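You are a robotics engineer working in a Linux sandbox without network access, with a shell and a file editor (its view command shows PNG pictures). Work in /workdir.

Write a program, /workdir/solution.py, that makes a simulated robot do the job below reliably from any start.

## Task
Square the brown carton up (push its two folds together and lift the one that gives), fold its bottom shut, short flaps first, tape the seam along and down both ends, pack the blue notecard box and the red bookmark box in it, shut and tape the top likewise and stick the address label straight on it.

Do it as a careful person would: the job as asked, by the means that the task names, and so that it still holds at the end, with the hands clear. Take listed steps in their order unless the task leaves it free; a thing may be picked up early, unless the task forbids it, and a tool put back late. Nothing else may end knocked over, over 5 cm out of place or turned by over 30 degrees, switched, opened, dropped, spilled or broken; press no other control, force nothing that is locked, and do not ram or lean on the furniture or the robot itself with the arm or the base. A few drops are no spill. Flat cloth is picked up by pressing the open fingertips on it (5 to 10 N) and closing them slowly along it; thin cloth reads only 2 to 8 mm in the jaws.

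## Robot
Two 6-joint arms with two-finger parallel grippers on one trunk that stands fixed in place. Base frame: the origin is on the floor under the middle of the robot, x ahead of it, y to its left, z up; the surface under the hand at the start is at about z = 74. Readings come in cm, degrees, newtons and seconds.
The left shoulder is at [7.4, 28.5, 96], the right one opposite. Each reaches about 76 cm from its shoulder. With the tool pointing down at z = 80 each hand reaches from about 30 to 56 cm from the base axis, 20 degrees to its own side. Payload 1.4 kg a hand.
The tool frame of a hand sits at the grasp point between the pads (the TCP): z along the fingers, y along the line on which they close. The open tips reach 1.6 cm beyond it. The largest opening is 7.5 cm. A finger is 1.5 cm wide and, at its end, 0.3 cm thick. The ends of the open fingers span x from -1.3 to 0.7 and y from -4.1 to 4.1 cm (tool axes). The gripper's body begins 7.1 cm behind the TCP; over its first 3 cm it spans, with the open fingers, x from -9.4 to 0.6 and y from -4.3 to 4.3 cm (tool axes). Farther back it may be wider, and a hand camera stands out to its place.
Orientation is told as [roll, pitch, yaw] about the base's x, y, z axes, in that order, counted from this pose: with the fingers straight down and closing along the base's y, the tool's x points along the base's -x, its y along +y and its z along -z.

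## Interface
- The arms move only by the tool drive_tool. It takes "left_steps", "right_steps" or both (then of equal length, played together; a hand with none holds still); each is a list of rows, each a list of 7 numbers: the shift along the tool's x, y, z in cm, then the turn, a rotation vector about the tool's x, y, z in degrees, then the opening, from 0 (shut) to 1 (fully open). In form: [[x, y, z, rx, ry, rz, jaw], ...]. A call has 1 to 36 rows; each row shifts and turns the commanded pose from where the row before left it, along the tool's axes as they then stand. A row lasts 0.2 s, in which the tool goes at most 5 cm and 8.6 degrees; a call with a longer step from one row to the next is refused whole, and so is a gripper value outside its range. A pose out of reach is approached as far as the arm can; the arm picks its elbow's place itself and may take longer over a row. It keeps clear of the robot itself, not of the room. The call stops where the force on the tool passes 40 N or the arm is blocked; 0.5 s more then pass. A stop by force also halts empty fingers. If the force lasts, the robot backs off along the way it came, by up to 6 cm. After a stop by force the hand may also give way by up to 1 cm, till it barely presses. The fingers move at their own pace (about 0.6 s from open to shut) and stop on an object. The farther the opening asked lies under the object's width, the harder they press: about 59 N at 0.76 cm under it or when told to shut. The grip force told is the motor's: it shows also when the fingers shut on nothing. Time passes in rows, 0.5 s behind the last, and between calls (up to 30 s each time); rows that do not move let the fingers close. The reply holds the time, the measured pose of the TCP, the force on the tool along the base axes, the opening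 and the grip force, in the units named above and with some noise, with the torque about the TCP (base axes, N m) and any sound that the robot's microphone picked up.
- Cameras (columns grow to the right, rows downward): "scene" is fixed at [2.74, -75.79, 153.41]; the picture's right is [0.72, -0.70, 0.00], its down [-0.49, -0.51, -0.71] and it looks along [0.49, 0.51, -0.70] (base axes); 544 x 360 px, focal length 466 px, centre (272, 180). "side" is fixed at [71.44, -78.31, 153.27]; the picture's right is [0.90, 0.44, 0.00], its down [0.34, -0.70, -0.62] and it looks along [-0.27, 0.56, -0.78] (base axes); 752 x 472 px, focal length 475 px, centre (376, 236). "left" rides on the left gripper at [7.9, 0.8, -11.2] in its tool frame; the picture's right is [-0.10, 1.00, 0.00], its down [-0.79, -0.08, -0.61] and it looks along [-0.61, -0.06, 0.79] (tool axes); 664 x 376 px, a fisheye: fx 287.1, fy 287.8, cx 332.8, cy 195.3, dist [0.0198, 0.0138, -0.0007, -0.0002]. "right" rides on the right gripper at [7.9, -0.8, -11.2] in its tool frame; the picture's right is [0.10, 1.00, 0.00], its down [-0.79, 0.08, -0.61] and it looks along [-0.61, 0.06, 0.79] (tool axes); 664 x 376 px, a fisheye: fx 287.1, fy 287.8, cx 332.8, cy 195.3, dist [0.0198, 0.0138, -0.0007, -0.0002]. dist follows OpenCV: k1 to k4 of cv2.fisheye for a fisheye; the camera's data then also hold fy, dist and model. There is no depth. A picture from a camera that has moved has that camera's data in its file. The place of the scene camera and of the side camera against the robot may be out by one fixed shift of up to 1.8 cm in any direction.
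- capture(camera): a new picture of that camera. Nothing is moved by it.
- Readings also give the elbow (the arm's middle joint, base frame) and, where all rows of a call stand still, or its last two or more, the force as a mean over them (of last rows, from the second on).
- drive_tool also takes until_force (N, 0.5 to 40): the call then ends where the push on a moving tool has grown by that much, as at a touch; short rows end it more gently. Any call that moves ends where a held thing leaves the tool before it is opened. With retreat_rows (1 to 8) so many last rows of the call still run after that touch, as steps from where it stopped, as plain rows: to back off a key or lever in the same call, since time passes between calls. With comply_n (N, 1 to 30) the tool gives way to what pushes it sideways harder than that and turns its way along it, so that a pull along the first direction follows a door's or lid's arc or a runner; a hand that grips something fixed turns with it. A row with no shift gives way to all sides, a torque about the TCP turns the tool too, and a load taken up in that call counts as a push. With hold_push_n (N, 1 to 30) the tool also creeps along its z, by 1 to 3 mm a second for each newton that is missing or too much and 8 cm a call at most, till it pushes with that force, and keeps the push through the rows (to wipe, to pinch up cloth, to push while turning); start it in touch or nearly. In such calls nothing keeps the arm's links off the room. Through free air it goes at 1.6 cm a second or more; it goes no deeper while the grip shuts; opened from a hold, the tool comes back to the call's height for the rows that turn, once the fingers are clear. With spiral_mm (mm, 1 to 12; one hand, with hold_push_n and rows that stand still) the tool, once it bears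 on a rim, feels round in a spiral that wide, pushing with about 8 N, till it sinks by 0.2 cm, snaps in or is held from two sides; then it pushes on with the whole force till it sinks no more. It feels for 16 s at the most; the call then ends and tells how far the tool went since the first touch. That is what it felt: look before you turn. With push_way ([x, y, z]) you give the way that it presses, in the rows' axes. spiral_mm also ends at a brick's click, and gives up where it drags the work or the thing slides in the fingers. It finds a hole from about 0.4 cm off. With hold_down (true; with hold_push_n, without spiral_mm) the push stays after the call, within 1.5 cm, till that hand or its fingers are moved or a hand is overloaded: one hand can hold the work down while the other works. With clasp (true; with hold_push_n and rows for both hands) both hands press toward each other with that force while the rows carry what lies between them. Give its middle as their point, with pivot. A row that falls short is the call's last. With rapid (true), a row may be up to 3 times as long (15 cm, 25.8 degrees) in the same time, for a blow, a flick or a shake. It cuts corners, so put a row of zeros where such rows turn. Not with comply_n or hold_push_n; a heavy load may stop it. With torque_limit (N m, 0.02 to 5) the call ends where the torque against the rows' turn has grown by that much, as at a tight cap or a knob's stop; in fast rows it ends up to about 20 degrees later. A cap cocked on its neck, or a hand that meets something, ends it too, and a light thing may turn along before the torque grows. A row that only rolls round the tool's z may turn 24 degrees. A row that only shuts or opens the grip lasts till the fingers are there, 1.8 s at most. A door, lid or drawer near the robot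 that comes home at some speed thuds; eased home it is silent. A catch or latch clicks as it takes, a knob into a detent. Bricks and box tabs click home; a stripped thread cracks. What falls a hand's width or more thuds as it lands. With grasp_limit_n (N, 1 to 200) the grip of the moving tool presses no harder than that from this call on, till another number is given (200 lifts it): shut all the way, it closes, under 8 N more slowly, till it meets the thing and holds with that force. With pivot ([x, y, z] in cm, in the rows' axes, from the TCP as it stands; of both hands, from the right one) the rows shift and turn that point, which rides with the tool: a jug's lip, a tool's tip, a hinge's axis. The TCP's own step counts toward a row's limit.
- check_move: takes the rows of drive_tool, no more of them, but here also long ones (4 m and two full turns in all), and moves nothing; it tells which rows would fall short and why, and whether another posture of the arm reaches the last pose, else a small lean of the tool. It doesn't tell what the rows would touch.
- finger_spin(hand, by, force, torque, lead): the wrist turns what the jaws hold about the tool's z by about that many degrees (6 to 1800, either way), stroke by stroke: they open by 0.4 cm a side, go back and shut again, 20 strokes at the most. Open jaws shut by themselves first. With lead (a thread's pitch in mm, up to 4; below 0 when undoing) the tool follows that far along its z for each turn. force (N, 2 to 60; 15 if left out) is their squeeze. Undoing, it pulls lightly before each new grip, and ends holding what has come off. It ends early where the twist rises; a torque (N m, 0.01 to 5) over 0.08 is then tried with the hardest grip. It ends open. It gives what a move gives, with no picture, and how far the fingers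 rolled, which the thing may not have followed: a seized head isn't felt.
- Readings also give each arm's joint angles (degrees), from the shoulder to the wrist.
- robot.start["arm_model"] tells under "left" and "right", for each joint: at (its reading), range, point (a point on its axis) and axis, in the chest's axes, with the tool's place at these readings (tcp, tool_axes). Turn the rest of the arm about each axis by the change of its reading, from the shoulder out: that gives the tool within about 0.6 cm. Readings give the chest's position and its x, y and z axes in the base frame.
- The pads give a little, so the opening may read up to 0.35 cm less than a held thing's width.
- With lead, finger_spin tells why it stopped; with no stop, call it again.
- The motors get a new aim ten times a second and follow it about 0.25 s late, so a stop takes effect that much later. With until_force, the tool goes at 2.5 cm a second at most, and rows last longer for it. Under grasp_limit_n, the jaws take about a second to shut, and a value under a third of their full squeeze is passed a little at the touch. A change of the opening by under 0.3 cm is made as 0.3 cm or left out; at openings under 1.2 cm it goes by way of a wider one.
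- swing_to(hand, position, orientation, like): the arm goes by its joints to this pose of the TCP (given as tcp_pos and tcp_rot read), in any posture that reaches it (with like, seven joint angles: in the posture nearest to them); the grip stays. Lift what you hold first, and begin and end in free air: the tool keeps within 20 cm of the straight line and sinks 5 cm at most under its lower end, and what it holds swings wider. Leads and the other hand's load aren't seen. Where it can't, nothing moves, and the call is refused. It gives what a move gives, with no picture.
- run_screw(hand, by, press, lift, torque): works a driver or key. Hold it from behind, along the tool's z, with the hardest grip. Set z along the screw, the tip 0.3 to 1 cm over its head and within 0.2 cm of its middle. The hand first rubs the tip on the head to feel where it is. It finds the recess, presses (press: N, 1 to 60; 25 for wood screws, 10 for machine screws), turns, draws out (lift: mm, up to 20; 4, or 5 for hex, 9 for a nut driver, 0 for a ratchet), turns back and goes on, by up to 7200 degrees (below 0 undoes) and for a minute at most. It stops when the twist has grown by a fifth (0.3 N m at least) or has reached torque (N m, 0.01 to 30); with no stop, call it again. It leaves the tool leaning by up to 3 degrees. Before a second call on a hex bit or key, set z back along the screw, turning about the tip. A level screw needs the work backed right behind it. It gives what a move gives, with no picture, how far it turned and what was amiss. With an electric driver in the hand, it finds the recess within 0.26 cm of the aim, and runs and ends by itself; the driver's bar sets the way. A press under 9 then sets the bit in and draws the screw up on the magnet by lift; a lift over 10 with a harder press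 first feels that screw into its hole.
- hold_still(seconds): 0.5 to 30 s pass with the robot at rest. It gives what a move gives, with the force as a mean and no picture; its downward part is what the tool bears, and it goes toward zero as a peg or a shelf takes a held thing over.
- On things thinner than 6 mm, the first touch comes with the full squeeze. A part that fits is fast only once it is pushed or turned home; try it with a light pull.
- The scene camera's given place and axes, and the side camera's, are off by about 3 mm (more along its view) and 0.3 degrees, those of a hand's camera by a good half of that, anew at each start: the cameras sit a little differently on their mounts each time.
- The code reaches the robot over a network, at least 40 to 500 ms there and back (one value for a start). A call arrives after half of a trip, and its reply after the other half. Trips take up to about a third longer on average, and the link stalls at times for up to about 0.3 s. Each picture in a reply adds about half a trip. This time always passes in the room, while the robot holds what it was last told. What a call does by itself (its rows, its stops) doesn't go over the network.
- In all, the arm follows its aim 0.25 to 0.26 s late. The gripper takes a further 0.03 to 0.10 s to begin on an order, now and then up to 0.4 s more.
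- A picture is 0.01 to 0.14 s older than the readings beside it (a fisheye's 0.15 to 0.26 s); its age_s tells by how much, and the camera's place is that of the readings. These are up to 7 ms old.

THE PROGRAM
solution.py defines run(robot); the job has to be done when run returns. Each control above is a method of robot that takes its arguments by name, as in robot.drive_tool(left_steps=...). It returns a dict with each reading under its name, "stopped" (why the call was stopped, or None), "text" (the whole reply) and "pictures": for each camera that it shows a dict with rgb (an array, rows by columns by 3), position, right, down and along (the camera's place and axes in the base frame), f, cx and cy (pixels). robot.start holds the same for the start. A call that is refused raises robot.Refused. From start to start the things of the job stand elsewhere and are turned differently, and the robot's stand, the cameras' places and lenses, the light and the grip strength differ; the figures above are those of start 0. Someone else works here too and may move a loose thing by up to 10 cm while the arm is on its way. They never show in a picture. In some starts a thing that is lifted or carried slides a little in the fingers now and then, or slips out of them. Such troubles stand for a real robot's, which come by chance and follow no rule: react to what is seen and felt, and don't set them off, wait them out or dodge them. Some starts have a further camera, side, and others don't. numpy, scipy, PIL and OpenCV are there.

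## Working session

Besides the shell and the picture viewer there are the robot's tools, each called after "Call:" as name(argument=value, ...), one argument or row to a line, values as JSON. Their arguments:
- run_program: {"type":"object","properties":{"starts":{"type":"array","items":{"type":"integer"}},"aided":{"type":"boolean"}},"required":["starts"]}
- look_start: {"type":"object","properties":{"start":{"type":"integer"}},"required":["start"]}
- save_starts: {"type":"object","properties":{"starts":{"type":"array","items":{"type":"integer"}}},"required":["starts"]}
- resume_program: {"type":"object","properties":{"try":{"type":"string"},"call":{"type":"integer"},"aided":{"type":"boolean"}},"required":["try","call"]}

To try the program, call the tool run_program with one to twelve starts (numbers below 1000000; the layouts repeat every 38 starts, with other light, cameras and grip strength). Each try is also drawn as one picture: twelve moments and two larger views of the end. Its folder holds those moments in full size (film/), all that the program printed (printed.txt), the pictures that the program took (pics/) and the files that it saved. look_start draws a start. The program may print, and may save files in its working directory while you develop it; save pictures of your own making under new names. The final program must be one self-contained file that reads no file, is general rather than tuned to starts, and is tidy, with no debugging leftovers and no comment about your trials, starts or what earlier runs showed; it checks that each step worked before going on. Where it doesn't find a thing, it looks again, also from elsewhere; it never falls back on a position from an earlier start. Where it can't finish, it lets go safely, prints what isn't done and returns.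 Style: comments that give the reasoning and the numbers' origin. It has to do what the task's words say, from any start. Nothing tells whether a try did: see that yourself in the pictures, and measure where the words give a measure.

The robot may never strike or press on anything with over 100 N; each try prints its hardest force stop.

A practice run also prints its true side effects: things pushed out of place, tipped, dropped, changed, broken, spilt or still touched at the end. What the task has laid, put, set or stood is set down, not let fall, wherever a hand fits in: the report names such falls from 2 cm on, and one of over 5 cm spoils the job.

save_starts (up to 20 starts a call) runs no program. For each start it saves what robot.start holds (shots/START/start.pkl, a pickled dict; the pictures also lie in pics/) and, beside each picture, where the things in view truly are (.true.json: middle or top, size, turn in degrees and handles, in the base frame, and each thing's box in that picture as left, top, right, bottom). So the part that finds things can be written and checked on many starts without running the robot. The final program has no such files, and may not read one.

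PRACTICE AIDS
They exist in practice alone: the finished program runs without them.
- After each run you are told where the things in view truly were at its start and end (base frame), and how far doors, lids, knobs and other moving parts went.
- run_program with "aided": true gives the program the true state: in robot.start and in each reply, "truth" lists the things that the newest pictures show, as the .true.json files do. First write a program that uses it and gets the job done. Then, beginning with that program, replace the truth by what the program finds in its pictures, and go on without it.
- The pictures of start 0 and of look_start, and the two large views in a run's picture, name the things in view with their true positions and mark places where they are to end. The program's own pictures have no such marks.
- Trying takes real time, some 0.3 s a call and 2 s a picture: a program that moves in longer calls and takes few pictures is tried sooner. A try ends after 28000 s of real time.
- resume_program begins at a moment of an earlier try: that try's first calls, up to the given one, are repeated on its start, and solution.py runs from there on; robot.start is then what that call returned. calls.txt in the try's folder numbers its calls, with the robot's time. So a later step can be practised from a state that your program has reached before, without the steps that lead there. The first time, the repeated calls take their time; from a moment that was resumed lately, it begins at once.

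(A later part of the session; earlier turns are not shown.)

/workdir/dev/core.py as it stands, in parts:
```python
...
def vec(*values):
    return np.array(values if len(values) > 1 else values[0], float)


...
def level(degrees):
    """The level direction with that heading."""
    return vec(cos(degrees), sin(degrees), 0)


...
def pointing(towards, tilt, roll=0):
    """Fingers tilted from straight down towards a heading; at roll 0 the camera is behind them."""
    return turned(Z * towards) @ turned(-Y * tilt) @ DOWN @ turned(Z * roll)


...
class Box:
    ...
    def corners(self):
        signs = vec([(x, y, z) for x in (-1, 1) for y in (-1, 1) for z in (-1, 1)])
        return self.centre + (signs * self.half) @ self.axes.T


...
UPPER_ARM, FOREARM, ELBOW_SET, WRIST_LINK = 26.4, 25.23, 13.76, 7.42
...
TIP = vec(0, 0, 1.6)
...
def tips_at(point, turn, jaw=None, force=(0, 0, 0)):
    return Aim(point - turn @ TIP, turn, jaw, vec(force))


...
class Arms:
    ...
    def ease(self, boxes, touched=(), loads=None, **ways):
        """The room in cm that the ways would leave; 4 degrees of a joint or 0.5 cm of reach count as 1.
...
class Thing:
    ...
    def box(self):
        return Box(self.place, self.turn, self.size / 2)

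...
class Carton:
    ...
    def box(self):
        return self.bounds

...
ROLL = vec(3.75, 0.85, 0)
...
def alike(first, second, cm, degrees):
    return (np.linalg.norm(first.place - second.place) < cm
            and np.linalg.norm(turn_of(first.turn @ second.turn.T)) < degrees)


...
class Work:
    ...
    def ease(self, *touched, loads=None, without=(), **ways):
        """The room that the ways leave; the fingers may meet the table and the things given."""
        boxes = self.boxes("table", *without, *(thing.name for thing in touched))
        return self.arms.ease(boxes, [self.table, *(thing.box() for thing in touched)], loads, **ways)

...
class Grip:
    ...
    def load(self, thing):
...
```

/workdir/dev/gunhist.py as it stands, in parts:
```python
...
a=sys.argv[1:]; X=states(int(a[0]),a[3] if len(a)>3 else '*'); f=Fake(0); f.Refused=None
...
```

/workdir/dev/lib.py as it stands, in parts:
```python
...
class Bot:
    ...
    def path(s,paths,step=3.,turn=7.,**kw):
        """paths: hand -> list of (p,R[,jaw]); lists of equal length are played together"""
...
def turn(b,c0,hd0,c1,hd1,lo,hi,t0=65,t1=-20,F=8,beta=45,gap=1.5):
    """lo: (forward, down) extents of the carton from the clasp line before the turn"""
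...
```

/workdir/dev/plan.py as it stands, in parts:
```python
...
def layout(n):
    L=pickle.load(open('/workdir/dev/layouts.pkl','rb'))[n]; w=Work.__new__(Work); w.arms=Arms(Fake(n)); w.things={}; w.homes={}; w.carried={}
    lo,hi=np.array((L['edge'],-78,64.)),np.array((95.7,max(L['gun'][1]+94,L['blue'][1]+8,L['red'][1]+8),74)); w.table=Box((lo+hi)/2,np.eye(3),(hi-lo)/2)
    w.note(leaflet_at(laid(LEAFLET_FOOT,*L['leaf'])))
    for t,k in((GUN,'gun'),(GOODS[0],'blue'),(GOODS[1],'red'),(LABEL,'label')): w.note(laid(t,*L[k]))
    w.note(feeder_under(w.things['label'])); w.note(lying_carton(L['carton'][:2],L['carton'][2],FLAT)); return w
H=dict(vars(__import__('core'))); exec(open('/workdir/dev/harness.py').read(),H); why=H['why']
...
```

View /workdir/v/a.png

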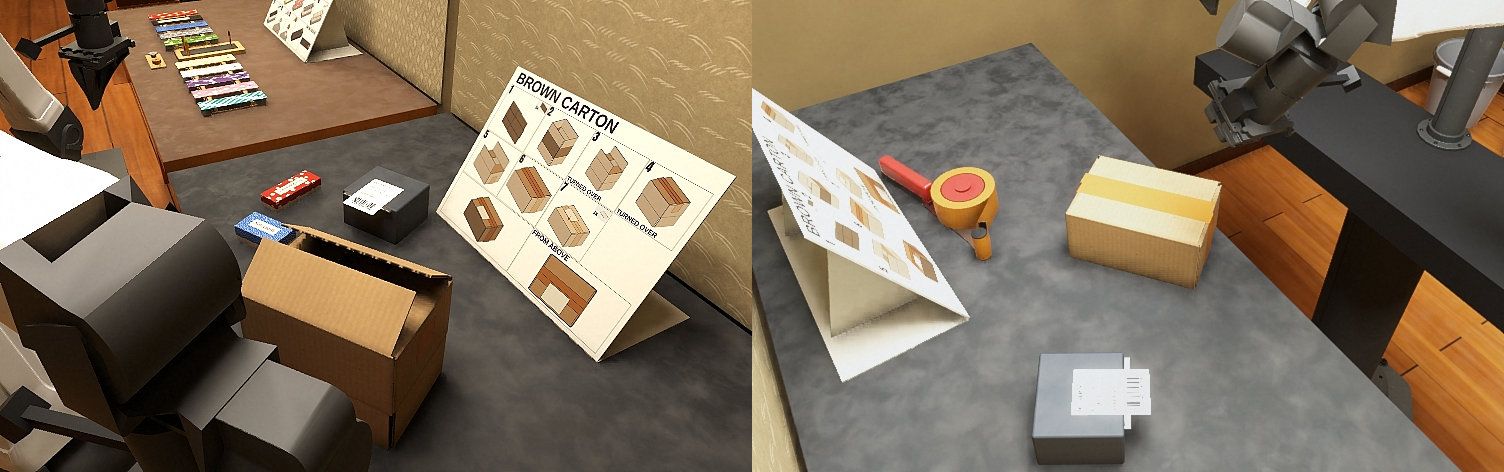

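```bash
cd /workdir && cat > /tmp/bp.py <<'E'
import json,numpy as np,sys
def bp(f,u,v,z):
    c=json.load(open(f)); r=np.array(c['along'])+np.array(c['right'])*(u-c['cx'])/c['f']+np.array(c['down'])*(v-c['cy'])/c['f']; p=np.array(c['position'])
    return np.round(p+r*(z-p[2])/r[2],1)
E
python3 - <<'E'
import sys; sys.path.insert(0,'/tmp')
from bp import *
import cv2
f='runs/117_start164/pics/696_side.json'; print(bp(f,211,186,79.3),bp(f,133,160,78.5),bp(f,230,228,79.3))
im=cv2.imread('runs/117_start156/pics/453_scene.png'); print(im.shape); cv2.imwrite('v/a.png',cv2.resize(im,None,fx=2,fy=2))
E
sed -n '/^def hand_balls/,/^class Posture/p' src/10_arm.py | head -60; sed -n '/^def pointing/,/^def /p;/^def tips_at/,/^def /p' src/*.py; sed -n '/    def ease/,/    def move/p' src/10_arm.py
```

```text
[ 68.4 -38.6  79.3] [ 77.7 -53.9  78.5] [ 69.6 -27.1  79.3]
(360, 544, 3)
def hand_balls(jaw):
    """The gripper as balls (x, y, z, radius in the tool frame): wedge fingers, body, camera."""
    gap = jaw * OPENING / 2
    balls = [(-4.46, 0, z, 3.2) for z in (-11, -14, -17)]
    balls += [(2, 0, -12.5, 1), (4.5, 0, -12.5, 1), (8.3, 0, -12.6, 2.1)]
    balls += [(x, y, -8.6, 1.9) for x in (-7.9, -4.4, -0.9) for y in (-2.8, 2.8)]
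    balls += [(x, y, -7.7, 0.8) for x in (-8.8, -6.1, -2.7, 0) for y in (-3.7, 3.7)]
    for s in (-1, 1):
        balls += [(-0.2, s * (gap + 0.15), 0.9, 0.7), (-0.6, s * (gap + 0.3), -0.8, 1.1)]
        balls += [(x, s * (0.8 * gap + 0.5), -3, 1.3) for x in (-0.6, -2.6)]
        balls += [(x, s * (0.6 * gap + 0.9), -5.6, 1.5) for x in (-0.8, -4.4)]
    return vec(balls)


# So many of an arm's balls come before those of the fingers.
ABOVE_FINGERS = 32


def gaps_to(balls, boxes):
    """The gap to each part of the trunk and to each box."""
    centres, radii = balls
    # The first two balls, next to the shoulder, always lie close to the trunk.
    gaps = [(box.distance(centres[..., 2:, :]) - radii[2:]).min(axis=-1) for box in TRUNK]
    return vec(gaps + [(box.distance(centres) - radii).min(axis=-1) for box in boxes])


def gap_between(first, second):
    apart = np.linalg.norm(first[0][..., None, :] - second[0][..., None, :, :], axis=-1)
    return (apart - first[1][:, None] - second[1]).min(axis=(-1, -2))


def other_than(hand):
    return HANDS[hand == "left"]


@dataclass
class Aim:
    """A pose for the TCP, the jaws' opening, and a force to exert through a point in the tool's frame."""
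    place: np.ndarray
    turn: np.ndarray
    jaw: float = None
    force: np.ndarray = field(default_factory=lambda: np.zeros(3))
    contact: np.ndarray = field(default_factory=TIP.copy)

    def shifted(self, by):
        return replace(self, place=self.place + by)

    def backed(self, by):
        return Aim(self.place - by * self.turn[:, 2], self.turn, self.jaw)

    def lifted(self, by):
        """Open fingers leave a thing upwards, unless one of them is under it."""
        return self.shifted(by * Z) if abs(self.turn[2, 1]) < 0.4 else self.backed(by)

    def towards(self, other, k):
        return Aim(self.place + k * (other.place - self.place),
                   self.turn @ turned(k * turn_of(self.turn.T @ other.turn)),
                   other.jaw, self.force + k * (other.force - self.force), other.contact)

    @property
def pointing(towards, tilt, roll=0):
    """Fingers tilted from straight down towards a heading; at roll 0 the camera is behind them."""
    return turned(Z * towards) @ turned(-Y * tilt) @ DOWN @ turned(Z * roll)


@dataclass
class Box:
    centre: np.ndarray
    axes: np.ndarray
    half: np.ndarray

    def distance(self, points):
        out = np.abs((points - self.centre) @ self.axes) - self.half
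        return np.linalg.norm(np.maximum(out, 0), axis=-1) + np.minimum(out.max(axis=-1), 0)

    def corners(self):
        signs = vec([(x, y, z) for x in (-1, 1) for y in (-1, 1) for z in (-1, 1)])
        return self.centre + (signs * self.half) @ self.axes.T


def on_table(place, yaw, size):
def tips_at(point, turn, jaw=None, force=(0, 0, 0)):
    return Aim(point - turn @ TIP, turn, jaw, vec(force))


@dataclass
class Load:
    """What a hand carries, in its tool frame."""
    weight: float = 0.0
    centre: np.ndarray = field(default_factory=lambda: np.zeros(3))
    balls: np.ndarray = field(default_factory=lambda: np.zeros((0, 4)))


class Arms:
    """Moves the arms to absolute poses, allowing for their softness and keeping clear of things."""

    def __init__(self, robot):
        self.robot = robot
        self.reply = robot.start
        self.mount = dict(BELIEVED)
        self.load = {hand: Load() for hand in HANDS}
        self.command = {hand: self.reading(hand) for hand in HANDS}
        self.aim = {hand: self.measured(hand) for hand in HANDS}
        self.random = np.random.default_rng(0)
        self.heard = ""
        # Hands whose command is known only roughly, as the robot has cut their rows short.
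        self.adrift = set()

    def reading(self, hand):
        turn = Rotation.from_euler("xyz", self.reply[hand + "_tcp_rot"], degrees=True).as_matrix()
        return Aim(vec(self.reply[hand + "_tcp_pos"]), turn @ DOWN, min(1.0, self.width(hand) / OPENING))

    def bent_joints(self, hand, reading):
        """The joint angles behind a reading, with what they give unseen under weight and load."""
        q, commanded = (joints_for(BELIEVED[hand], a.place, a.turn) for a in (reading, self.command[hand]))
        return q + Posture(BELIEVED[hand], q).sag() + UNREAD_GIVE * (q - commanded)

    def measured(self, hand):
        """Where the tool truly is."""
        reading = self.reading(hand)
        posture = Posture(self.mount[hand], self.bent_joints(hand, reading))
        return Aim(posture.place, posture.turn, reading.jaw)

    def short_of(self, hand, aim):
        """In free air the soft arm comes to rest within 1.5 cm of its aim."""
        return np.linalg.norm(self.measured(hand).place - aim.place)

    def width(self, hand):
        return max(0.0, self.reply[hand + "_grip_width"])

    def joints(self, hand, aim=None):
        """The joint angles for an aim, the present one if none is given, or for a list of them."""
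        aim = aim or self.aim[hand]
        if isinstance(aim, list):
            aim = Aim(vec([one.place for one in aim]), vec([one.turn for one in aim]))
        return joints_for(self.mount[hand], aim.place, aim.turn)

    def command_for(self, hand, aim, load=None):
        """The joints are springs: to exert a force, command them that far beyond the pose."""
        q = self.joints(hand, aim)
        # A joint that stops a few degrees short does less harm than a move that is given up halfway.
        if slack(q) < -7:
            raise Failed(f"the {hand} hand cannot reach {aim.place.round()}")
        posture, load = Posture(self.mount[hand], q), load or self.load[hand]
        torque = posture.torques(aim.force, aim.place + aim.turn @ aim.contact)
        torque += posture.torques(load.weight * Z, aim.place + aim.turn @ load.centre)
        q = q - posture.sag() + (1 + UNREAD_GIVE) * torque / STIFFNESS
        posture = Posture(BELIEVED[hand], np.clip(q, LOWEST + 1.5, HIGHEST - 1.5))
        return Aim(posture.place, posture.turn, aim.jaw)

    def move(self, step=2.0, turn=6.0, options=None, **ways):
        """Run through lists of aims, one list a hand, together; False if the robot stopped early."""
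        ways = {hand: way if isinstance(way, list) else [way] for hand, way in ways.items()}
        rows = {hand: [] for hand in ways}
        last = {hand: (self.aim[hand], self.command[hand]) for hand in ways}
        for aims in zip(*ways.values()):
            new, count = {}, 1
            for hand, aim in zip(ways, aims):
                aim = replace(aim, jaw=last[hand][0].jaw) if aim.jaw is None else aim
                new[hand] = (aim, self.command_for(hand, aim))
                before, after = last[hand][1], new[hand][1]
                count = max(count, np.linalg.norm(after.place - before.place) / step,
                            np.linalg.norm(turn_of(before.turn.T @ after.turn)) / turn)
            count = int(np.ceil(count - 1e-6))
            for hand in ways:
                rows[hand] += [tuple(a.towards(b, k / count) for a, b in zip(last[hand], new[hand]))
                               for k in range(1, count + 1)]
            last = new
        for first in range(0, len(rows[hand]), 36):
            pressing = {other: aim for other, aim in self.aim.items() if other not in ways and aim.force.any()}
            if self.send({hand: r[first:first + 36] for hand, r in rows.items()}, options or {}):
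                continue
            stop = self.reply["stopped"] or ""
            if "left the tool" not in stop:
                return False
            if any(self.load[hand].weight for hand in ways if hand in stop or len(ways) == 1):
                raise Slipped(stop)
            # The robot also says so when card that lay between open fingers moves away.
            row = re.search(r"row (\d+)", stop)
            done = min(first + (int(row[1]) if row else 36), len(rows[hand]) - 1)
            ways = {hand: [aim for aim, _ in r[done:]] for hand, r in rows.items()}
            return self.move(step, turn, options, **ways, **{h: [aim] * len(ways[hand]) for h, aim in pressing.items()})
        return True

    def send(self, rows, options):
        steps = {}
        for hand, pairs in rows.items():
            steps[hand + "_steps"] = []
            for aim, command in pairs:
                before = self.command[hand]
                row = [*((command.place - before.place) @ before.turn),
                       *turn_of(before.turn.T @ command.turn), command.jaw]
                steps[hand + "_steps"].append([float(v) for v in row])
                self.aim[hand], self.command[hand] = aim, command
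        self.reply = self.robot.drive_tool(**steps, **options)
        self.heard += str(self.reply.get("heard") or "")
        self.adrift |= {hand for hand in rows if any(key.startswith(hand + " hand out of reach") for key in self.reply)}
        if self.reply["stopped"]:
            # After a stop the robot counts its rows from where the tools stand.
            self.adrift = set(HANDS)
            for hand in HANDS:
                self.command[hand] = replace(self.reading(hand), jaw=self.aim[hand].jaw)
                self.aim[hand] = replace(self.measured(hand), jaw=self.aim[hand].jaw)
        return not self.reply["stopped"]

    def anchor(self, hand):
        """Rows are relative, so an error in the command would stay. In free air, give it absolutely."""
        command = self.command[hand]
        angles = Rotation.from_matrix(command.turn @ DOWN).as_euler("xyz", degrees=True)
        with suppress(self.robot.Refused):
            self.reply = self.robot.swing_to(hand=hand, position=command.place.tolist(), orientation=angles.tolist(),
                                             like=self.reply[hand + "_joint angles"])
            self.adrift.discard(hand)

    def grip(self, hand, jaw, **options):
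        """Open or shut the jaws and return what they then hold."""
        self.move(options=options, **{hand: replace(self.aim[hand], jaw=jaw)})
        return self.width(hand)

    def balls(self, hand, q, jaw=None, load=None):
        in_hand = hand_balls(self.aim[hand].jaw if jaw is None else jaw)
        return Posture(self.mount[hand], q).balls(np.r_[in_hand, (load or self.load[hand]).balls])

    def commanded_balls(self, hand, way, load=None):
        """The arm along a way as the robot sees it when it keeps its arms apart: at its commands."""
        commands = [self.command_for(hand, aim, load) for aim in way]
        q = joints_for(BELIEVED[hand], vec([one.place for one in commands]), vec([one.turn for one in commands]))
        return Posture(BELIEVED[hand], q).balls(hand_balls(0))

    def gaps(self, hand, q, boxes, jaw=None):
        """The gaps between that arm, at joint angles q, and the trunk, the boxes and its twin."""
        balls, other = self.balls(hand, q, jaw), other_than(hand)
        return np.r_[gaps_to(balls, boxes), [gap_between(balls, self.balls(other, self.joints(other)))]]

    def clearance(self, hand, q, boxes, jaw=None):
        return self.gaps(hand, q, boxes, jaw).min(axis=0)

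    def ease(self, boxes, touched=(), loads=None, **ways):
        """The room in cm that the ways would leave; 4 degrees of a joint or 0.5 cm of reach count as 1.

        The fingers and their load may meet the touched boxes, and the hand come 2 cm closer to them.
        """
        room, balls = np.inf, []
        for hand, way in ways.items():
            way = way if isinstance(way, list) else [way]
            q = self.joints(hand, way)
            unreached = (UPPER_ARM + FOREARM) * (1 - cos((q[:, 2].min() - ELBOW_SET) / 2))
            room = min(room, slack(q).min() / 4, 2 * unreached)
            if room < 0:
                return room - 5
            centres, radii = self.balls(hand, q, max(aim.jaw or 0 for aim in way), (loads or {}).get(hand))
            balls.append((centres, radii))
            room = min(room, gaps_to(balls[-1], boxes).min(),
                       gaps_to((centres[:, :ABOVE_FINGERS], radii[:ABOVE_FINGERS] - 2), touched).min())
        return min(room, gap_between(*balls).min()) if len(balls) == 2 else room

    def route(self, hand, goal, boxes, jaw, margin):
        """Joint-space corners of a short way to the goal that keeps the margin, or None."""
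        start = self.joints(hand)
        lever = vec(1, 1, 0.8, 0.5, 0.45, 0.3)
        ends = [(q, self.gaps(hand, q, boxes, jaw)[:, None] - 0.3) for q in (start, goal)]

        def length(a, b):
            return np.linalg.norm((a - b) * lever, axis=-1)

        def free(a, b):
            q = np.linspace(a, b, int(length(a, b) / 2.5) + 2)
            # Close to its ends the way may pass each thing as closely as they do.
            need = np.min([gaps + 0.12 * length(q, end) for end, gaps in ends], axis=0)
            return (self.gaps(hand, q, boxes, jaw) >= np.minimum(need, margin)).all()

        if free(start, goal):
            return [start, goal]
        for spread in (15, 8, 30, 45):
            mix = self.random.uniform(-0.1, 1.1, (400, 1))
            if spread < 10:
                # Out of a narrow place the way often leads by a point close to it.
                mix = mix.round()
            via = start + mix * (goal - start) + self.random.normal(0, spread, (400, 6))
            via = via[slack(via) > 6]
            via = via[self.clearance(hand, via, boxes, jaw) > margin]
            via = via[np.argsort(length(via, start) + length(via, goal))][:70]
            near, far = [], []
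            for q in via:
                from_start, to_goal = free(start, q), free(q, goal)
                if from_start and to_goal:
                    return [start, q, goal]
                near += [q] * bool(from_start)
                far += [q] * bool(to_goal)
            pairs = sorted(((a, b) for a in near for b in far),
                           key=lambda p: length(start, p[0]) + length(*p) + length(p[1], goal))
            for a, b in pairs[:80]:
                if free(a, b):
                    return [start, a, b, goal]
        return None

    def travel(self, hand, aim, boxes):
        """Go through free air to the aim."""
        goal = self.joints(hand, aim)
        if slack(goal) < 0:
            raise Failed(f"the {hand} hand cannot reach {aim.place.round()}")
        jaw = self.aim[hand].jaw if aim.jaw is None else aim.jaw
        widest = max(jaw, self.aim[hand].jaw)
        for _ in range(3):
            # The tool cuts corners and trails its command by up to 2 cm in a quick move.
            corners = self.route(hand, goal, boxes, widest, 3) or self.route(hand, goal, boxes, widest, 1)
            if corners is None:
                continue
            q = np.concatenate([np.linspace(a, b, 2 * int(np.abs(a - b).max() / 4) + 3)[1:]
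                                for a, b in zip(corners, corners[1:])])
            # A row for every 4 degrees of a joint, and close to things for every 2.
            kept = (np.arange(len(q)) % 2 == 1) | (self.clearance(hand, q, boxes, widest) < 4.5)
            posture = Posture(self.mount[hand], q[kept])
            if self.move(step=4.5, turn=8.4, **{hand: [Aim(p, t, jaw) for p, t in zip(posture.place, posture.turn)]}):
                if hand in self.adrift or self.short_of(hand, aim) > 1.5:
                    self.anchor(hand)
                if self.short_of(hand, aim) < 3.5:
                    return
                break
        raise Failed(f"the {hand} hand finds no free way to {aim.place.round()}")



# ---------------------------------------------------------------- the cameras

class View:
    """A picture with its camera's place, axes (right, down, along) and lens."""

    def __init__(self, camera, picture):
        self.camera = camera
        self.rgb = picture["rgb"]
        self.place = vec(picture["position"])
        self.turn = Rotation.from_matrix(np.c_[picture["right"], picture["down"], picture["along"]]).as_matrix()
        self.focal = vec(picture["f"], picture.get("fy", picture["f"]))
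        self.middle = vec(picture["cx"], picture["cy"])
        self.bend = [*picture["dist"][::-1], 1] if picture.get("model") == "fisheye" else None
        # Pixels that show the robot itself or what it holds.
        self.hidden = np.zeros(self.rgb.shape[:2], np.uint8)
        self.joints = None
        self.table_tint, self.table_light = np.zeros(3), 4.6

    def pixels(self, points):
        p = (points - self.place) @ self.turn
        if self.bend is None:
            return self.middle + self.focal * p[..., :2] / np.maximum(p[..., 2:], 1e-3)
        across = np.linalg.norm(p[..., :2], axis=-1, keepdims=True) + 1e-9
        angle = np.arctan2(across, p[..., 2:])
        return self.middle + self.focal * p[..., :2] / across * angle * np.polyval(self.bend, angle ** 2)

    def sample(self, points):
        """The colours seen at a grid of points, and where the view of them is free."""
        at = self.pixels(points).astype(np.float32)
        colours = cv2.remap(self.rgb.astype(np.float32), at, None, cv2.INTER_LINEAR)
        free = cv2.remap(1 - self.hidden.astype(np.float32), at, None, cv2.INTER_LINEAR) > 0.99
        rays = points - self.place
        # A fisheye's picture ends in a black rim some 62 degrees off its axis.
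        return colours, free & (rays @ self.turn[:, 2] > cos(60) * np.linalg.norm(rays, axis=-1))

    def hide(self, centres, radii):
        around = np.arange(0, 360, 24)[:, None]
        for centre, radius in zip(centres, radii):
            ray = centre - self.place
            far = np.linalg.norm(ray)
            if far > radius + 0.3 and ray @ self.turn[:, 2] > 0:
                a, b, _ = axes(ray, self.turn[:, 0] + 1e-3).T
                rim = centre + (a * cos(around) + b * sin(around)) * radius / np.sqrt(1 - (radius / far) ** 2)
                cv2.fillPoly(self.hidden, [np.clip(self.pixels(rim), -3000, 3000).astype(np.int32)], 1)


# The robot's mast and its head, as balls (x, y, z, radius): they may stand before a fixed camera.
MAST = vec([(-6, 0, z, 4.5) for z in range(95, 150, 5)] + [(-2, y, 155, 7.5) for y in (-8, -3, 3, 8)])


class Eyes:
    """Takes pictures and puts their cameras where they truly are."""

    def __init__(self, robot, arms):
        self.robot, self.arms = robot, arms
        pictures = robot.start["pictures"]
        self.fixed = [camera for camera in ("scene", "side") if camera in pictures]
        # Each camera's place and axes, as told and as found: in its tool's frame, or else the room's.
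        self.told = {}
        for camera in (*HANDS, *self.fixed):
            view = View(camera, pictures.get(camera) or robot.capture(camera=camera)["pictures"][camera])
            tool = arms.reading(camera) if camera in HANDS else Aim(np.zeros(3), np.eye(3))
            self.told[camera] = ((view.place - tool.place) @ tool.turn, tool.turn.T @ view.turn)
        self.seat = dict(self.told)

    def take(self, camera):
        view = View(camera, self.robot.capture(camera=camera)["pictures"][camera])
        if camera in HANDS:
            place, turn = self.told[camera]
            turn = view.turn @ turn.T
            view.joints = self.arms.bent_joints(camera, Aim(view.place - turn @ place, turn))
        self.locate(view)
        for hand in HANDS:
            own = hand == camera
            joints = view.joints if own else self.arms.joints(hand, self.arms.measured(hand))
            centres, radii = self.arms.balls(hand, joints, self.arms.reading(hand).jaw)
            view.hide(centres, radii + (0.35 if own else 1.2))
        view.hide(MAST[:, :3], MAST[:, 3])
        table_in(view)
        return view

    def locate(self, view):
        view.place, view.turn = self.seat[view.camera]
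        if view.camera in HANDS:
            tool = Posture(self.arms.mount[view.camera], view.joints)
            view.place, view.turn = tool.place + tool.turn @ view.place, tool.turn @ view.turn


def tint_and_light(colours):
    def ease(self, boxes, touched=(), loads=None, **ways):
        """The room in cm that the ways would leave; 4 degrees of a joint or 0.5 cm of reach count as 1.

        The fingers and their load may meet the touched boxes, and the hand come 2 cm closer to them.
        """
        room, balls = np.inf, []
        for hand, way in ways.items():
            way = way if isinstance(way, list) else [way]
            q = self.joints(hand, way)
            unreached = (UPPER_ARM + FOREARM) * (1 - cos((q[:, 2].min() - ELBOW_SET) / 2))
            room = min(room, slack(q).min() / 4, 2 * unreached)
            if room < 0:
                return room - 5
            centres, radii = self.balls(hand, q, max(aim.jaw or 0 for aim in way), (loads or {}).get(hand))
            balls.append((centres, radii))
            room = min(room, gaps_to(balls[-1], boxes).min(),
                       gaps_to((centres[:, :ABOVE_FINGERS], radii[:ABOVE_FINGERS] - 2), touched).min())
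        return min(room, gap_between(*balls).min()) if len(balls) == 2 else room

    def route(self, hand, goal, boxes, jaw, margin):
        """Joint-space corners of a short way to the goal that keeps the margin, or None."""
        start = self.joints(hand)
        lever = vec(1, 1, 0.8, 0.5, 0.45, 0.3)
        ends = [(q, self.gaps(hand, q, boxes, jaw)[:, None] - 0.3) for q in (start, goal)]

        def length(a, b):
            return np.linalg.norm((a - b) * lever, axis=-1)

        def free(a, b):
            q = np.linspace(a, b, int(length(a, b) / 2.5) + 2)
            # Close to its ends the way may pass each thing as closely as they do.
            need = np.min([gaps + 0.12 * length(q, end) for end, gaps in ends], axis=0)
            return (self.gaps(hand, q, boxes, jaw) >= np.minimum(need, margin)).all()

        if free(start, goal):
            return [start, goal]
        for spread in (15, 8, 30, 45):
            mix = self.random.uniform(-0.1, 1.1, (400, 1))
            if spread < 10:
                # Out of a narrow place the way often leads by a point close to it.
                mix = mix.round()
            via = start + mix * (goal - start) + self.random.normal(0, spread, (400, 6))
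            via = via[slack(via) > 6]
            via = via[self.clearance(hand, via, boxes, jaw) > margin]
            via = via[np.argsort(length(via, start) + length(via, goal))][:70]
            near, far = [], []
            for q in via:
                from_start, to_goal = free(start, q), free(q, goal)
                if from_start and to_goal:
                    return [start, q, goal]
                near += [q] * bool(from_start)
                far += [q] * bool(to_goal)
            pairs = sorted(((a, b) for a in near for b in far),
                           key=lambda p: length(start, p[0]) + length(*p) + length(p[1], goal))
            for a, b in pairs[:80]:
                if free(a, b):
                    return [start, a, b, goal]
        return None

    def travel(self, hand, aim, boxes):
        """Go through free air to the aim."""
        goal = self.joints(hand, aim)
        if slack(goal) < 0:
            raise Failed(f"the {hand} hand cannot reach {aim.place.round()}")
        jaw = self.aim[hand].jaw if aim.jaw is None else aim.jaw
        widest = max(jaw, self.aim[hand].jaw)
        for _ in range(3):
            # The tool cuts corners and trails its command by up to 2 cm in a quick move.
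            corners = self.route(hand, goal, boxes, widest, 3) or self.route(hand, goal, boxes, widest, 1)
            if corners is None:
                continue
            q = np.concatenate([np.linspace(a, b, 2 * int(np.abs(a - b).max() / 4) + 3)[1:]
                                for a, b in zip(corners, corners[1:])])
            # A row for every 4 degrees of a joint, and close to things for every 2.
            kept = (np.arange(len(q)) % 2 == 1) | (self.clearance(hand, q, boxes, widest) < 4.5)
            posture = Posture(self.mount[hand], q[kept])
            if self.move(step=4.5, turn=8.4, **{hand: [Aim(p, t, jaw) for p, t in zip(posture.place, posture.turn)]}):
                if hand in self.adrift or self.short_of(hand, aim) > 1.5:
                    self.anchor(hand)
                if self.short_of(hand, aim) < 3.5:
                    return
                break
        raise Failed(f"the {hand} hand finds no free way to {aim.place.round()}")
```

View /workdir/v/a.png

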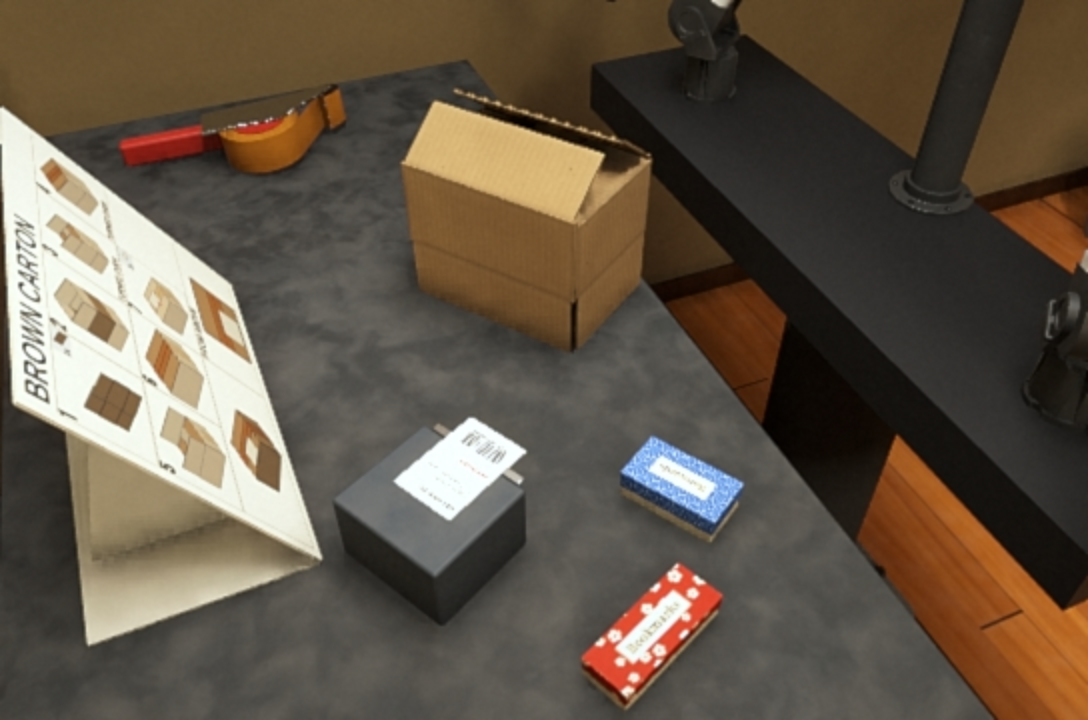

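```bash
cd /workdir && cat > /tmp/a.py <<'E'
import sys; sys.path.insert(0,'/workdir/dev'); sys.path.insert(0,'/tmp')
from plan import *
from bp import bp
f='/workdir/runs/117_start156/pics/453_scene.json'; print(bp(f,135,65,79.3),bp(f,62,75,77.5),bp(f,167,46,79.5))
w=layout(4); a=w.arms; sh=vec(7.4,-28.5,0)
print(TIP,UPPER_ARM,FOREARM,w.table.centre-w.table.half,w.table.centre+w.table.half)
for z in (76,79.3):
  for tilt in (0,20,30,40,45,50,60,70):
    out=[]
    for roll in (0,90,-90):
        r=max([r for r in range(30,90) if a.ease([],right=tips_at(sh+level(-20)*r+z*Z,pointing(-20,tilt,roll)))>0.3],default=0); out.append(r)
    print(z,tilt,out)
for n in (4,12): 
    w=layout(n); print(n,w.edge,w.things['leaflet'].box().corners()[:,:2].round().tolist()[:4], w.things['tape gun'].place)
E
python3 /tmp/a.py; cat dev/gunhist.py | cut -c1-220 | head -20; grep -l "left the tool" runs/*/log.txt runs/*/printed.txt | tr '\n' ' '
```

```text
[ 59.1 -55.9  79.3] [ 78.2 -61.4  77.5] [ 48.6 -63.   79.5]
[0.  0.  1.6] 26.4 25.23 [ 24. -78.  64.] [95.7 51.4 74. ]
76 0 [47, 52, 51]
76 20 [56, 61, 60]
76 30 [61, 65, 65]
76 40 [65, 69, 68]
76 45 [67, 70, 70]
76 50 [69, 72, 71]
76 60 [72, 74, 74]
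76 70 [74, 75, 75]
79.3 0 [47, 51, 51]
79.3 20 [56, 60, 60]
79.3 30 [61, 65, 64]
79.3 40 [65, 69, 68]
79.3 45 [67, 70, 70]
79.3 50 [69, 72, 71]
79.3 60 [72, 74, 74]
79.3 70 [75, 76, 75]
4 24.0 [[79.0, -32.0], [69.0, -32.0], [76.0, 11.0], [66.0, 10.0]] [ 44.5 -42.6  76.9]
12 33.99999999999999 [[91.0, -59.0], [81.0, -59.0], [88.0, -16.0], [78.0, -17.0]] [ 54.5 -52.6  76.9]
"""gunhist RUN from to [start]: the roller against the carton, call by call"""
import sys; sys.path.insert(0,'/workdir/dev')
src=open('/workdir/solution.py').read(); G={'__name__':'sol'}; sys.modules['sol']=type(sys)('sol'); exec(compile(src,'solution','exec'),G); globals().update({k:v for k,v in G.items() if k!='__name__'})
from data import Fake
a=sys.argv[1:]; X=states(int(a[0]),a[3] if len(a)>3 else '*'); f=Fake(0); f.Refused=None
for n in range(int(a[1]),int(a[2])+1):
    if n not in X: continue
    S=G['S']=Spy(f); S.n,S.r,S.T,S.off,stt=X[n]; A=G['ARMS']=Arms(f); A.__dict__.update(thaw(stt)[1]); A.reply=S.r
    if 'drive' not in str(S.r.get('text','drive')): continue
    c,d,_,u=tframe(); d=d*np.sign(d[1]); F=np.c_[d,np.cross(Z,d),Z]; o=f'#{n}'
    for tool in (A.aim['right'],A.measured('right')):
        k=TAPING.held(GUN,tool); r=k.place+k.turn@ROLLER
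        o+=' | '+f1((r-c-4.97*Z)@F)+f' lean{np.degrees(np.arctan2(-k.turn[:,0]@d,-k.turn[2,0])):.0f}'
    t=S.T['red tape gun']; print(o,'true-bel',f1((vec(t['centre'])+S.off-k.place)@F),'F',f1((push('right')-4.3*Z)@F),S.r.get('heard') or '',A.joints('right').round())
runs/035_start21/log.txt runs/042_start21/log.txt runs/053_start21/log.txt runs/058_start18/log.txt runs/067_start18/log.txt runs/068_start18/log.txt runs/086_start2/log.txt runs/086_start5/log.txt runs/086_start6/log.txt runs/086_start8/log.txt runs/087_start33/log.txt runs/087_start6/log.txt runs/089_start33/log.txt runs/092_start2/log.txt runs/092_start6/log.txt runs/092_start8/log.txt runs/094_start0/log.txt runs/097_start41/log.txt runs/097_start46/log.txt runs/097_start50/log.txt runs/098_start40/log.txt runs/098_start44/log.txt runs/098_start45/log.txt runs/098_start67/log.txt runs/099_start10/log.txt runs/099_start18/log.txt runs/099_start19/log.txt runs/099_start20/log.txt runs/101_start10/log.txt runs/101_start21/log.txt runs/102_start10/log.txt runs/102_start7/log.txt runs/106_start101/log.txt runs/106_start116/log.txt runs/107_start122/log.txt runs/107_start130/log.txt runs/109_start135/log.txt runs/109_start138/log.txt runs/109_start140/log.txt runs/113_start181/log.txt runs/113_start190/log.txt runs/068_start18/printed.txt runs/103_start100/printed.txt runs/103_start103/printed.txt runs/103_start107/printed.txt runs/103_start109/printed.txt runs/111_start143/printed.txt runs/111_start145/printed.txt runs/111_start148/printed.txt runs/117_start156/printed.txt runs/117_start158/printed.txt runs/117_start164/printed.txt 
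```

```bash
cd /workdir && cat > dev/falls.py <<'E'
"""falls.py: where the gun was found after each slip in the harness runs"""
import sys,glob; sys.path.insert(0,'/workdir/dev')
from plan import *
out=[]
for d in sorted(glob.glob('/workdir/runs/*_start*')):
    run,start=int(d.split('/')[-1][:3]),d.split('start')[-1]
    try:
        if run<86 or 'right hand): the held' not in open(d+'/log.txt').read(): continue
        X=H['states'](run,start)
    except Exception as e: continue
    wait=None
    for n,(_,r,T,off,stt) in X.items():
        try: W=H['thaw'](stt)[0]
        except Exception: break
        g=W['things'].get('tape gun')
        if 'right hand): the held' in str(r.get('stopped')) and 'right' in W.get('carried',{}): wait=[n,np.round(r['right_tcp_pos']),0,g]
        elif wait and not alike(g,wait[3],1e-3,1e-3):
            wait[2]+=1; wait[3]=g
            if wait[2]==2:
                p=g.place+g.turn@ROLL; print(run,start,f'#{wait[0]} tcp',wait[1],f'#{n} roll',p.round(),f'r{np.linalg.norm(p[:2]-(7.4,-28.5)):.0f} zz{g.turn[2,2]:.2f} xz{g.turn[2,0]:.2f} yaw{g.yaw:.0f}'); out.append((run,start,n)); wait=None
pickle.dump(out,open('/tmp/falls.pkl','wb'))
E
timeout 500 python3 dev/falls.py
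```

```text
86 8 #69 tcp [ 41. -51.  82.] #93 roll [ 41. -55.  77.] r43 zz1.00 xz0.00 yaw30
87 6 #335 tcp [ 44. -59.  84.] #348 roll [ 50. -49.  77.] r48 zz1.00 xz0.00 yaw61
87 6 #513 tcp [ 57. -41.  92.] #526 roll [ 53. -27.  77.] r46 zz1.00 xz0.00 yaw141
87 6 #721 tcp [ 48. -60.  85.] #734 roll [ 52. -54.  77.] r51 zz1.00 xz0.00 yaw43
92 2 #70 tcp [ 39. -50.  83.] #95 roll [ 49. -45.  77.] r45 zz1.00 xz0.00 yaw16
92 8 #245 tcp [ 47. -56.  86.] #270 roll [ 57. -44.  77.] r52 zz1.00 xz0.00 yaw95
92 8 #283 tcp [ 55. -56.  83.] #308 roll [ 58. -44.  77.] r53 zz1.00 xz0.00 yaw80
94 0 #262 tcp [ 35. -62.  83.] #287 roll [ 42. -56.  77.] r44 zz1.00 xz0.00 yaw31
94 0 #322 tcp [ 59. -38. 102.] #347 roll [ 60. -39.  80.] r53 zz-0.00 xz0.37 yaw116
97 41 #580 tcp [ 34. -63.  83.] #605 roll [ 41. -55.  77.] r43 zz1.00 xz0.00 yaw30
98 40 #767 tcp [ 39. -49.  82.] #792 roll [ 46. -48.  77.] r43 zz1.00 xz0.00 yaw15
98 45 #265 tcp [ 51. -34. 116.] #290 roll [ 66. -44.  80.] r61 zz0.03 xz0.37 yaw156
99 10 #351 tcp [ 54. -44.  95.] #376 roll [ 45. -30.  80.] r38 zz0.02 xz-0.75 yaw122
99 10 #758 tcp [ 49. -59.  85.] #783 roll [ 51. -52.  77.] r50 zz1.00 xz0.00 yaw52
99 10 #835 tcp [ 63. -45.  94.] #860 roll [ 61. -35.  77.] r54 zz1.00 xz0.00 yaw172
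99 10 #892 tcp [ 44. -64.  82.] #917 roll [ 49. -51.  77.] r47 zz1.00 xz0.00 yaw61
101 21 #261 tcp [ 57. -36. 113.] #284 roll [ 57. -60.  78.] r59 zz-0.98 xz0.09 yaw170
102 10 #503 tcp [ 41. -62.  83.] #528 roll [ 47. -55.  77.] r47 zz1.00 xz0.00 yaw30
102 7 #251 tcp [ 44. -56.  87.] #276 roll [ 49. -47.  77.] r46 zz1.00 xz0.00 yaw75
102 7 #289 tcp [ 50. -58.  82.] #314 roll [ 49. -47.  77.] r46 zz1.00 xz0.00 yaw75
106 116 #70 tcp [ 37. -56.  83.] #94 roll [ 44. -50.  77.] r42 zz1.00 xz0.00 yaw25
107 122 #480 tcp [ 44. -59.  84.] #505 roll [ 49. -51.  77.] r47 zz1.00 xz0.00 yaw85
107 122 #595 tcp [ 50. -56.  86.] #620 roll [ 58. -44.  77.] r53 zz1.00 xz0.00 yaw105
109 138 #289 tcp [ 58. -53.  87.] #314 roll [ 62. -46.  77.] r57 zz1.00 xz0.00 yaw117
113 181 #264 tcp [ 48. -54.  88.] #290 roll [ 54. -46.  77.] r50 zz1.00 xz0.00 yaw124
113 190 #297 tcp [ 36. -62.  83.] #323 roll [ 41. -55.  77.] r43 zz1.00 xz0.00 yaw33
```

```bash
cd /workdir && sed -n 1,43p dev/harness.py | cut -c1-210; sed -n 56,100p dev/harness.py | cut -c1-210; tail -2 runs/117_start164/calls.txt; grep -n "AJAR =\|SHUT =\|^def standing_carton" -A1 src/*.py | head -20
```

```text
# ================= dev harness (never part of the final program) =================
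import sys,os,glob,pickle,dataclasses,time
sys.path.insert(0,'/workdir/dev')
import lib
np.set_printoptions(precision=2,suppress=True,linewidth=170)
LIVE=os.getcwd().startswith('/workdir/runs')
NOSIDE=()
def freeze(o):
    if dataclasses.is_dataclass(o) or isinstance(o,View): return ('__dc__',type(o).__name__,freeze(vars(o)))
    if isinstance(o,dict): return {k:freeze(v) for k,v in o.items()}
    if isinstance(o,(list,tuple)): return type(o)(freeze(v) for v in o)
    return o
def thaw(o):
    if isinstance(o,tuple) and len(o)==3 and isinstance(o[0],str) and o[0]=='__dc__':
        c=globals()[o[1]]; x=c.__new__(c); x.__dict__.update(thaw(o[2])); return x
    if isinstance(o,dict): return {k:thaw(v) for k,v in o.items()}
    if isinstance(o,(list,tuple)): return type(o)(thaw(v) for v in o)
    return o
def state(w):
    cut=lambda o,*k:{n:v for n,v in vars(o).items() if n not in k}
    return freeze((cut(w,'robot','arms','eyes'),cut(w.arms,'robot','reply','random'),cut(w.eyes,'robot','arms')))
class Spy:
    def __init__(s,robot):
        s.robot=robot; s.start=robot.start; s.Refused=robot.Refused; s.T={}; s.work=None; s.r=robot.start; s.n=0; s.off=np.zeros(3); s.note(robot.start)
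    def note(s,r):
        for t in r.get('truth',[]) or []: s.T[t['name']]=t
        if 't' in r: s.r=r
        if LIVE and s.work:
            with open('states.pkl','ab') as f: pickle.dump((s.n,{k:v for k,v in s.r.items() if k not in('pictures','text','truth')},s.T,s.off,state(s.work)),f)
        if r.get('stopped'): print(f'   #{s.n} STOP',r['stopped'])
        if LIVE and r.get('heard'): print(f'   #{s.n} HEARD',r['heard'])
        for k in r:
            if 'reach' in k or 'short' in k: print(f'   #{s.n} SHORT',k,r[k])
        return r
    def __getattr__(s,n):
        def call(**kw): r=getattr(s.robot,n)(**kw); s.n+=1; return s.note(r)
        return call
def states(run,start='*'):
    o={}
    with open(glob.glob(f'/workdir/runs/{run:03d}_start{start}')[0]+'/states.pkl','rb') as f:
        while True:
            try: x=pickle.load(f); o[x[0]]=x
            except EOFError: return o
    S.work=W; ARMS=W.arms
    take=W.eyes.take
    def keep(c):
        v=take(c)
        if LIVE and W.table is not None:
            os.makedirs('views',exist_ok=True); d={k:x for k,x in vars(v).items() if k!='rgb'}; d['hidden']=np.packbits(v.hidden); d['rgb']=cv2.imencode('.png',v.rgb)[1]
            pickle.dump(d,open(f'views/{S.n:04d}_{c}.pkl','wb'))
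        return v
    Eyes.take_=getattr(Eyes,'take_',Eyes.take); take=lambda c:Eyes.take_(W.eyes,c); Eyes.take=lambda s,c:keep(c)
    return W
def mark(tag):
    S.note({}); print(f"== {tag}: call {S.n} t={S.r['t']:.0f} cpu={time.process_time():.0f}")
def cap(*cs):
    if not LIVE: return
    return [W.eyes.take(c) for c in cs if c in HANDS or c in W.eyes.fixed]
def f1(v): return '['+' '.join(f'{x:.1f}' for x in v)+']'
NAMES={'tape gun':'red tape gun','label':'address label'}
def offset():
    S.off=np.mean([W.things[n].place-S.T[NAMES.get(n,n)]['centre'] for n in(GUN.name,GOODS[0].name,GOODS[1].name) if NAMES.get(n,n) in S.T] or [np.zeros(3)],axis=0)*(1,1,0); print('offset',f1(S.off))
def tr(n):
    t=S.T.get(NAMES.get(n,n)); k=W.things[n]
    if t: print('  ',n,'believed',f1(k.place),f'{k.yaw:.0f}','true',f1(vec(t['centre'])+S.off),t.get('yaw'),'tilt',t.get('tilt'))
def tframe():
    """truth: centre, long axis d (right->left wall), n (front->back), u (bottom->top)"""
    g=lambda n:vec(S.T['brown carton '+n]['centre'])+S.off
    L,R=g('left wall'),g('right wall'); c=(L+R)/2
    return c,unit(L-R),unit(g('back wall')-c),-unit(S.T['brown carton back wall']['axis'])
def ang(n): return S.T['brown carton '+n]['now']
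def st(tag='',hands=HANDS,carton=True):
    o=f'#{S.n} {tag}'
    if carton and 'brown carton right wall' in S.T and 'brown carton left wall' in S.T and 'brown carton back wall' in S.T:
        c,d,n,u=tframe(); g=lambda n:f"{S.T.get('brown carton '+n,{}).get('now',np.nan):.0f}"
        o+=f" c{f1(c)} hd{heading(d):.0f} dz{d[2]:.2f} th{np.degrees(np.arctan2(-u[2],u@np.cross(d,Z))):.0f} sh{g('left wall')} B:"+','.join(g(w+' bottom flap') for w in('left','right','front','back'))+' T:'+',
    for h in([hands] if isinstance(hands,str) else hands):
        m=ARMS.measured(h)
        o+=f" {h[0].upper()} e{f1(m.tip-ARMS.aim[h].tip)} F{f1(push(h))} w{S.r[h+'_grip_width']:.1f}"
    print(o)
def bel():
    k=W.carton; print('   believed',f1(k.place),f'hd{k.yaw:.0f} corner{k.corner:.0f}',k.upper.round(),k.lower.round())
def push(h):
    """force that the tool exerts at its tip, from how far the joints trail the command"""
    m,c=ARMS.reading(h),ARMS.command[h]; q=joints_for(BELIEVED[h],m.place,m.turn); P=Posture(BELIEVED[h],q)
    tau=(joints_for(BELIEVED[h],c.place,c.turn)-q)*STIFFNESS
    J=vec([P.torques(e,m.place+m.turn@ARMS.aim[h].contact) for e in np.eye(3)]).T; w=1/vec(100,100,100,30,30,30)
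    return np.linalg.lstsq(J*w[:,None],tau*w,rcond=None)[0]
697 1479.2 s drive_tool
698 1480.6 s drive_tool
src/30_shapes.py:261:def standing_carton(place, yaw, on_flaps):
src/30_shapes.py-262-    """The tube on end: on its open flaps, or on its shut bottom."""
--
src/30_shapes.py:268:SHUT = np.full(4, 90.0)
src/30_shapes.py-269-# Two layers of card with a little air between them.
--
src/65_flaps.py:166:HALF_SHUT = 50
src/65_flaps.py-167-# Where the flaps come to rest once all four have been folded.
src/65_flaps.py:168:AJAR = vec(86, 86, 45, 45)
src/65_flaps.py-169-
```

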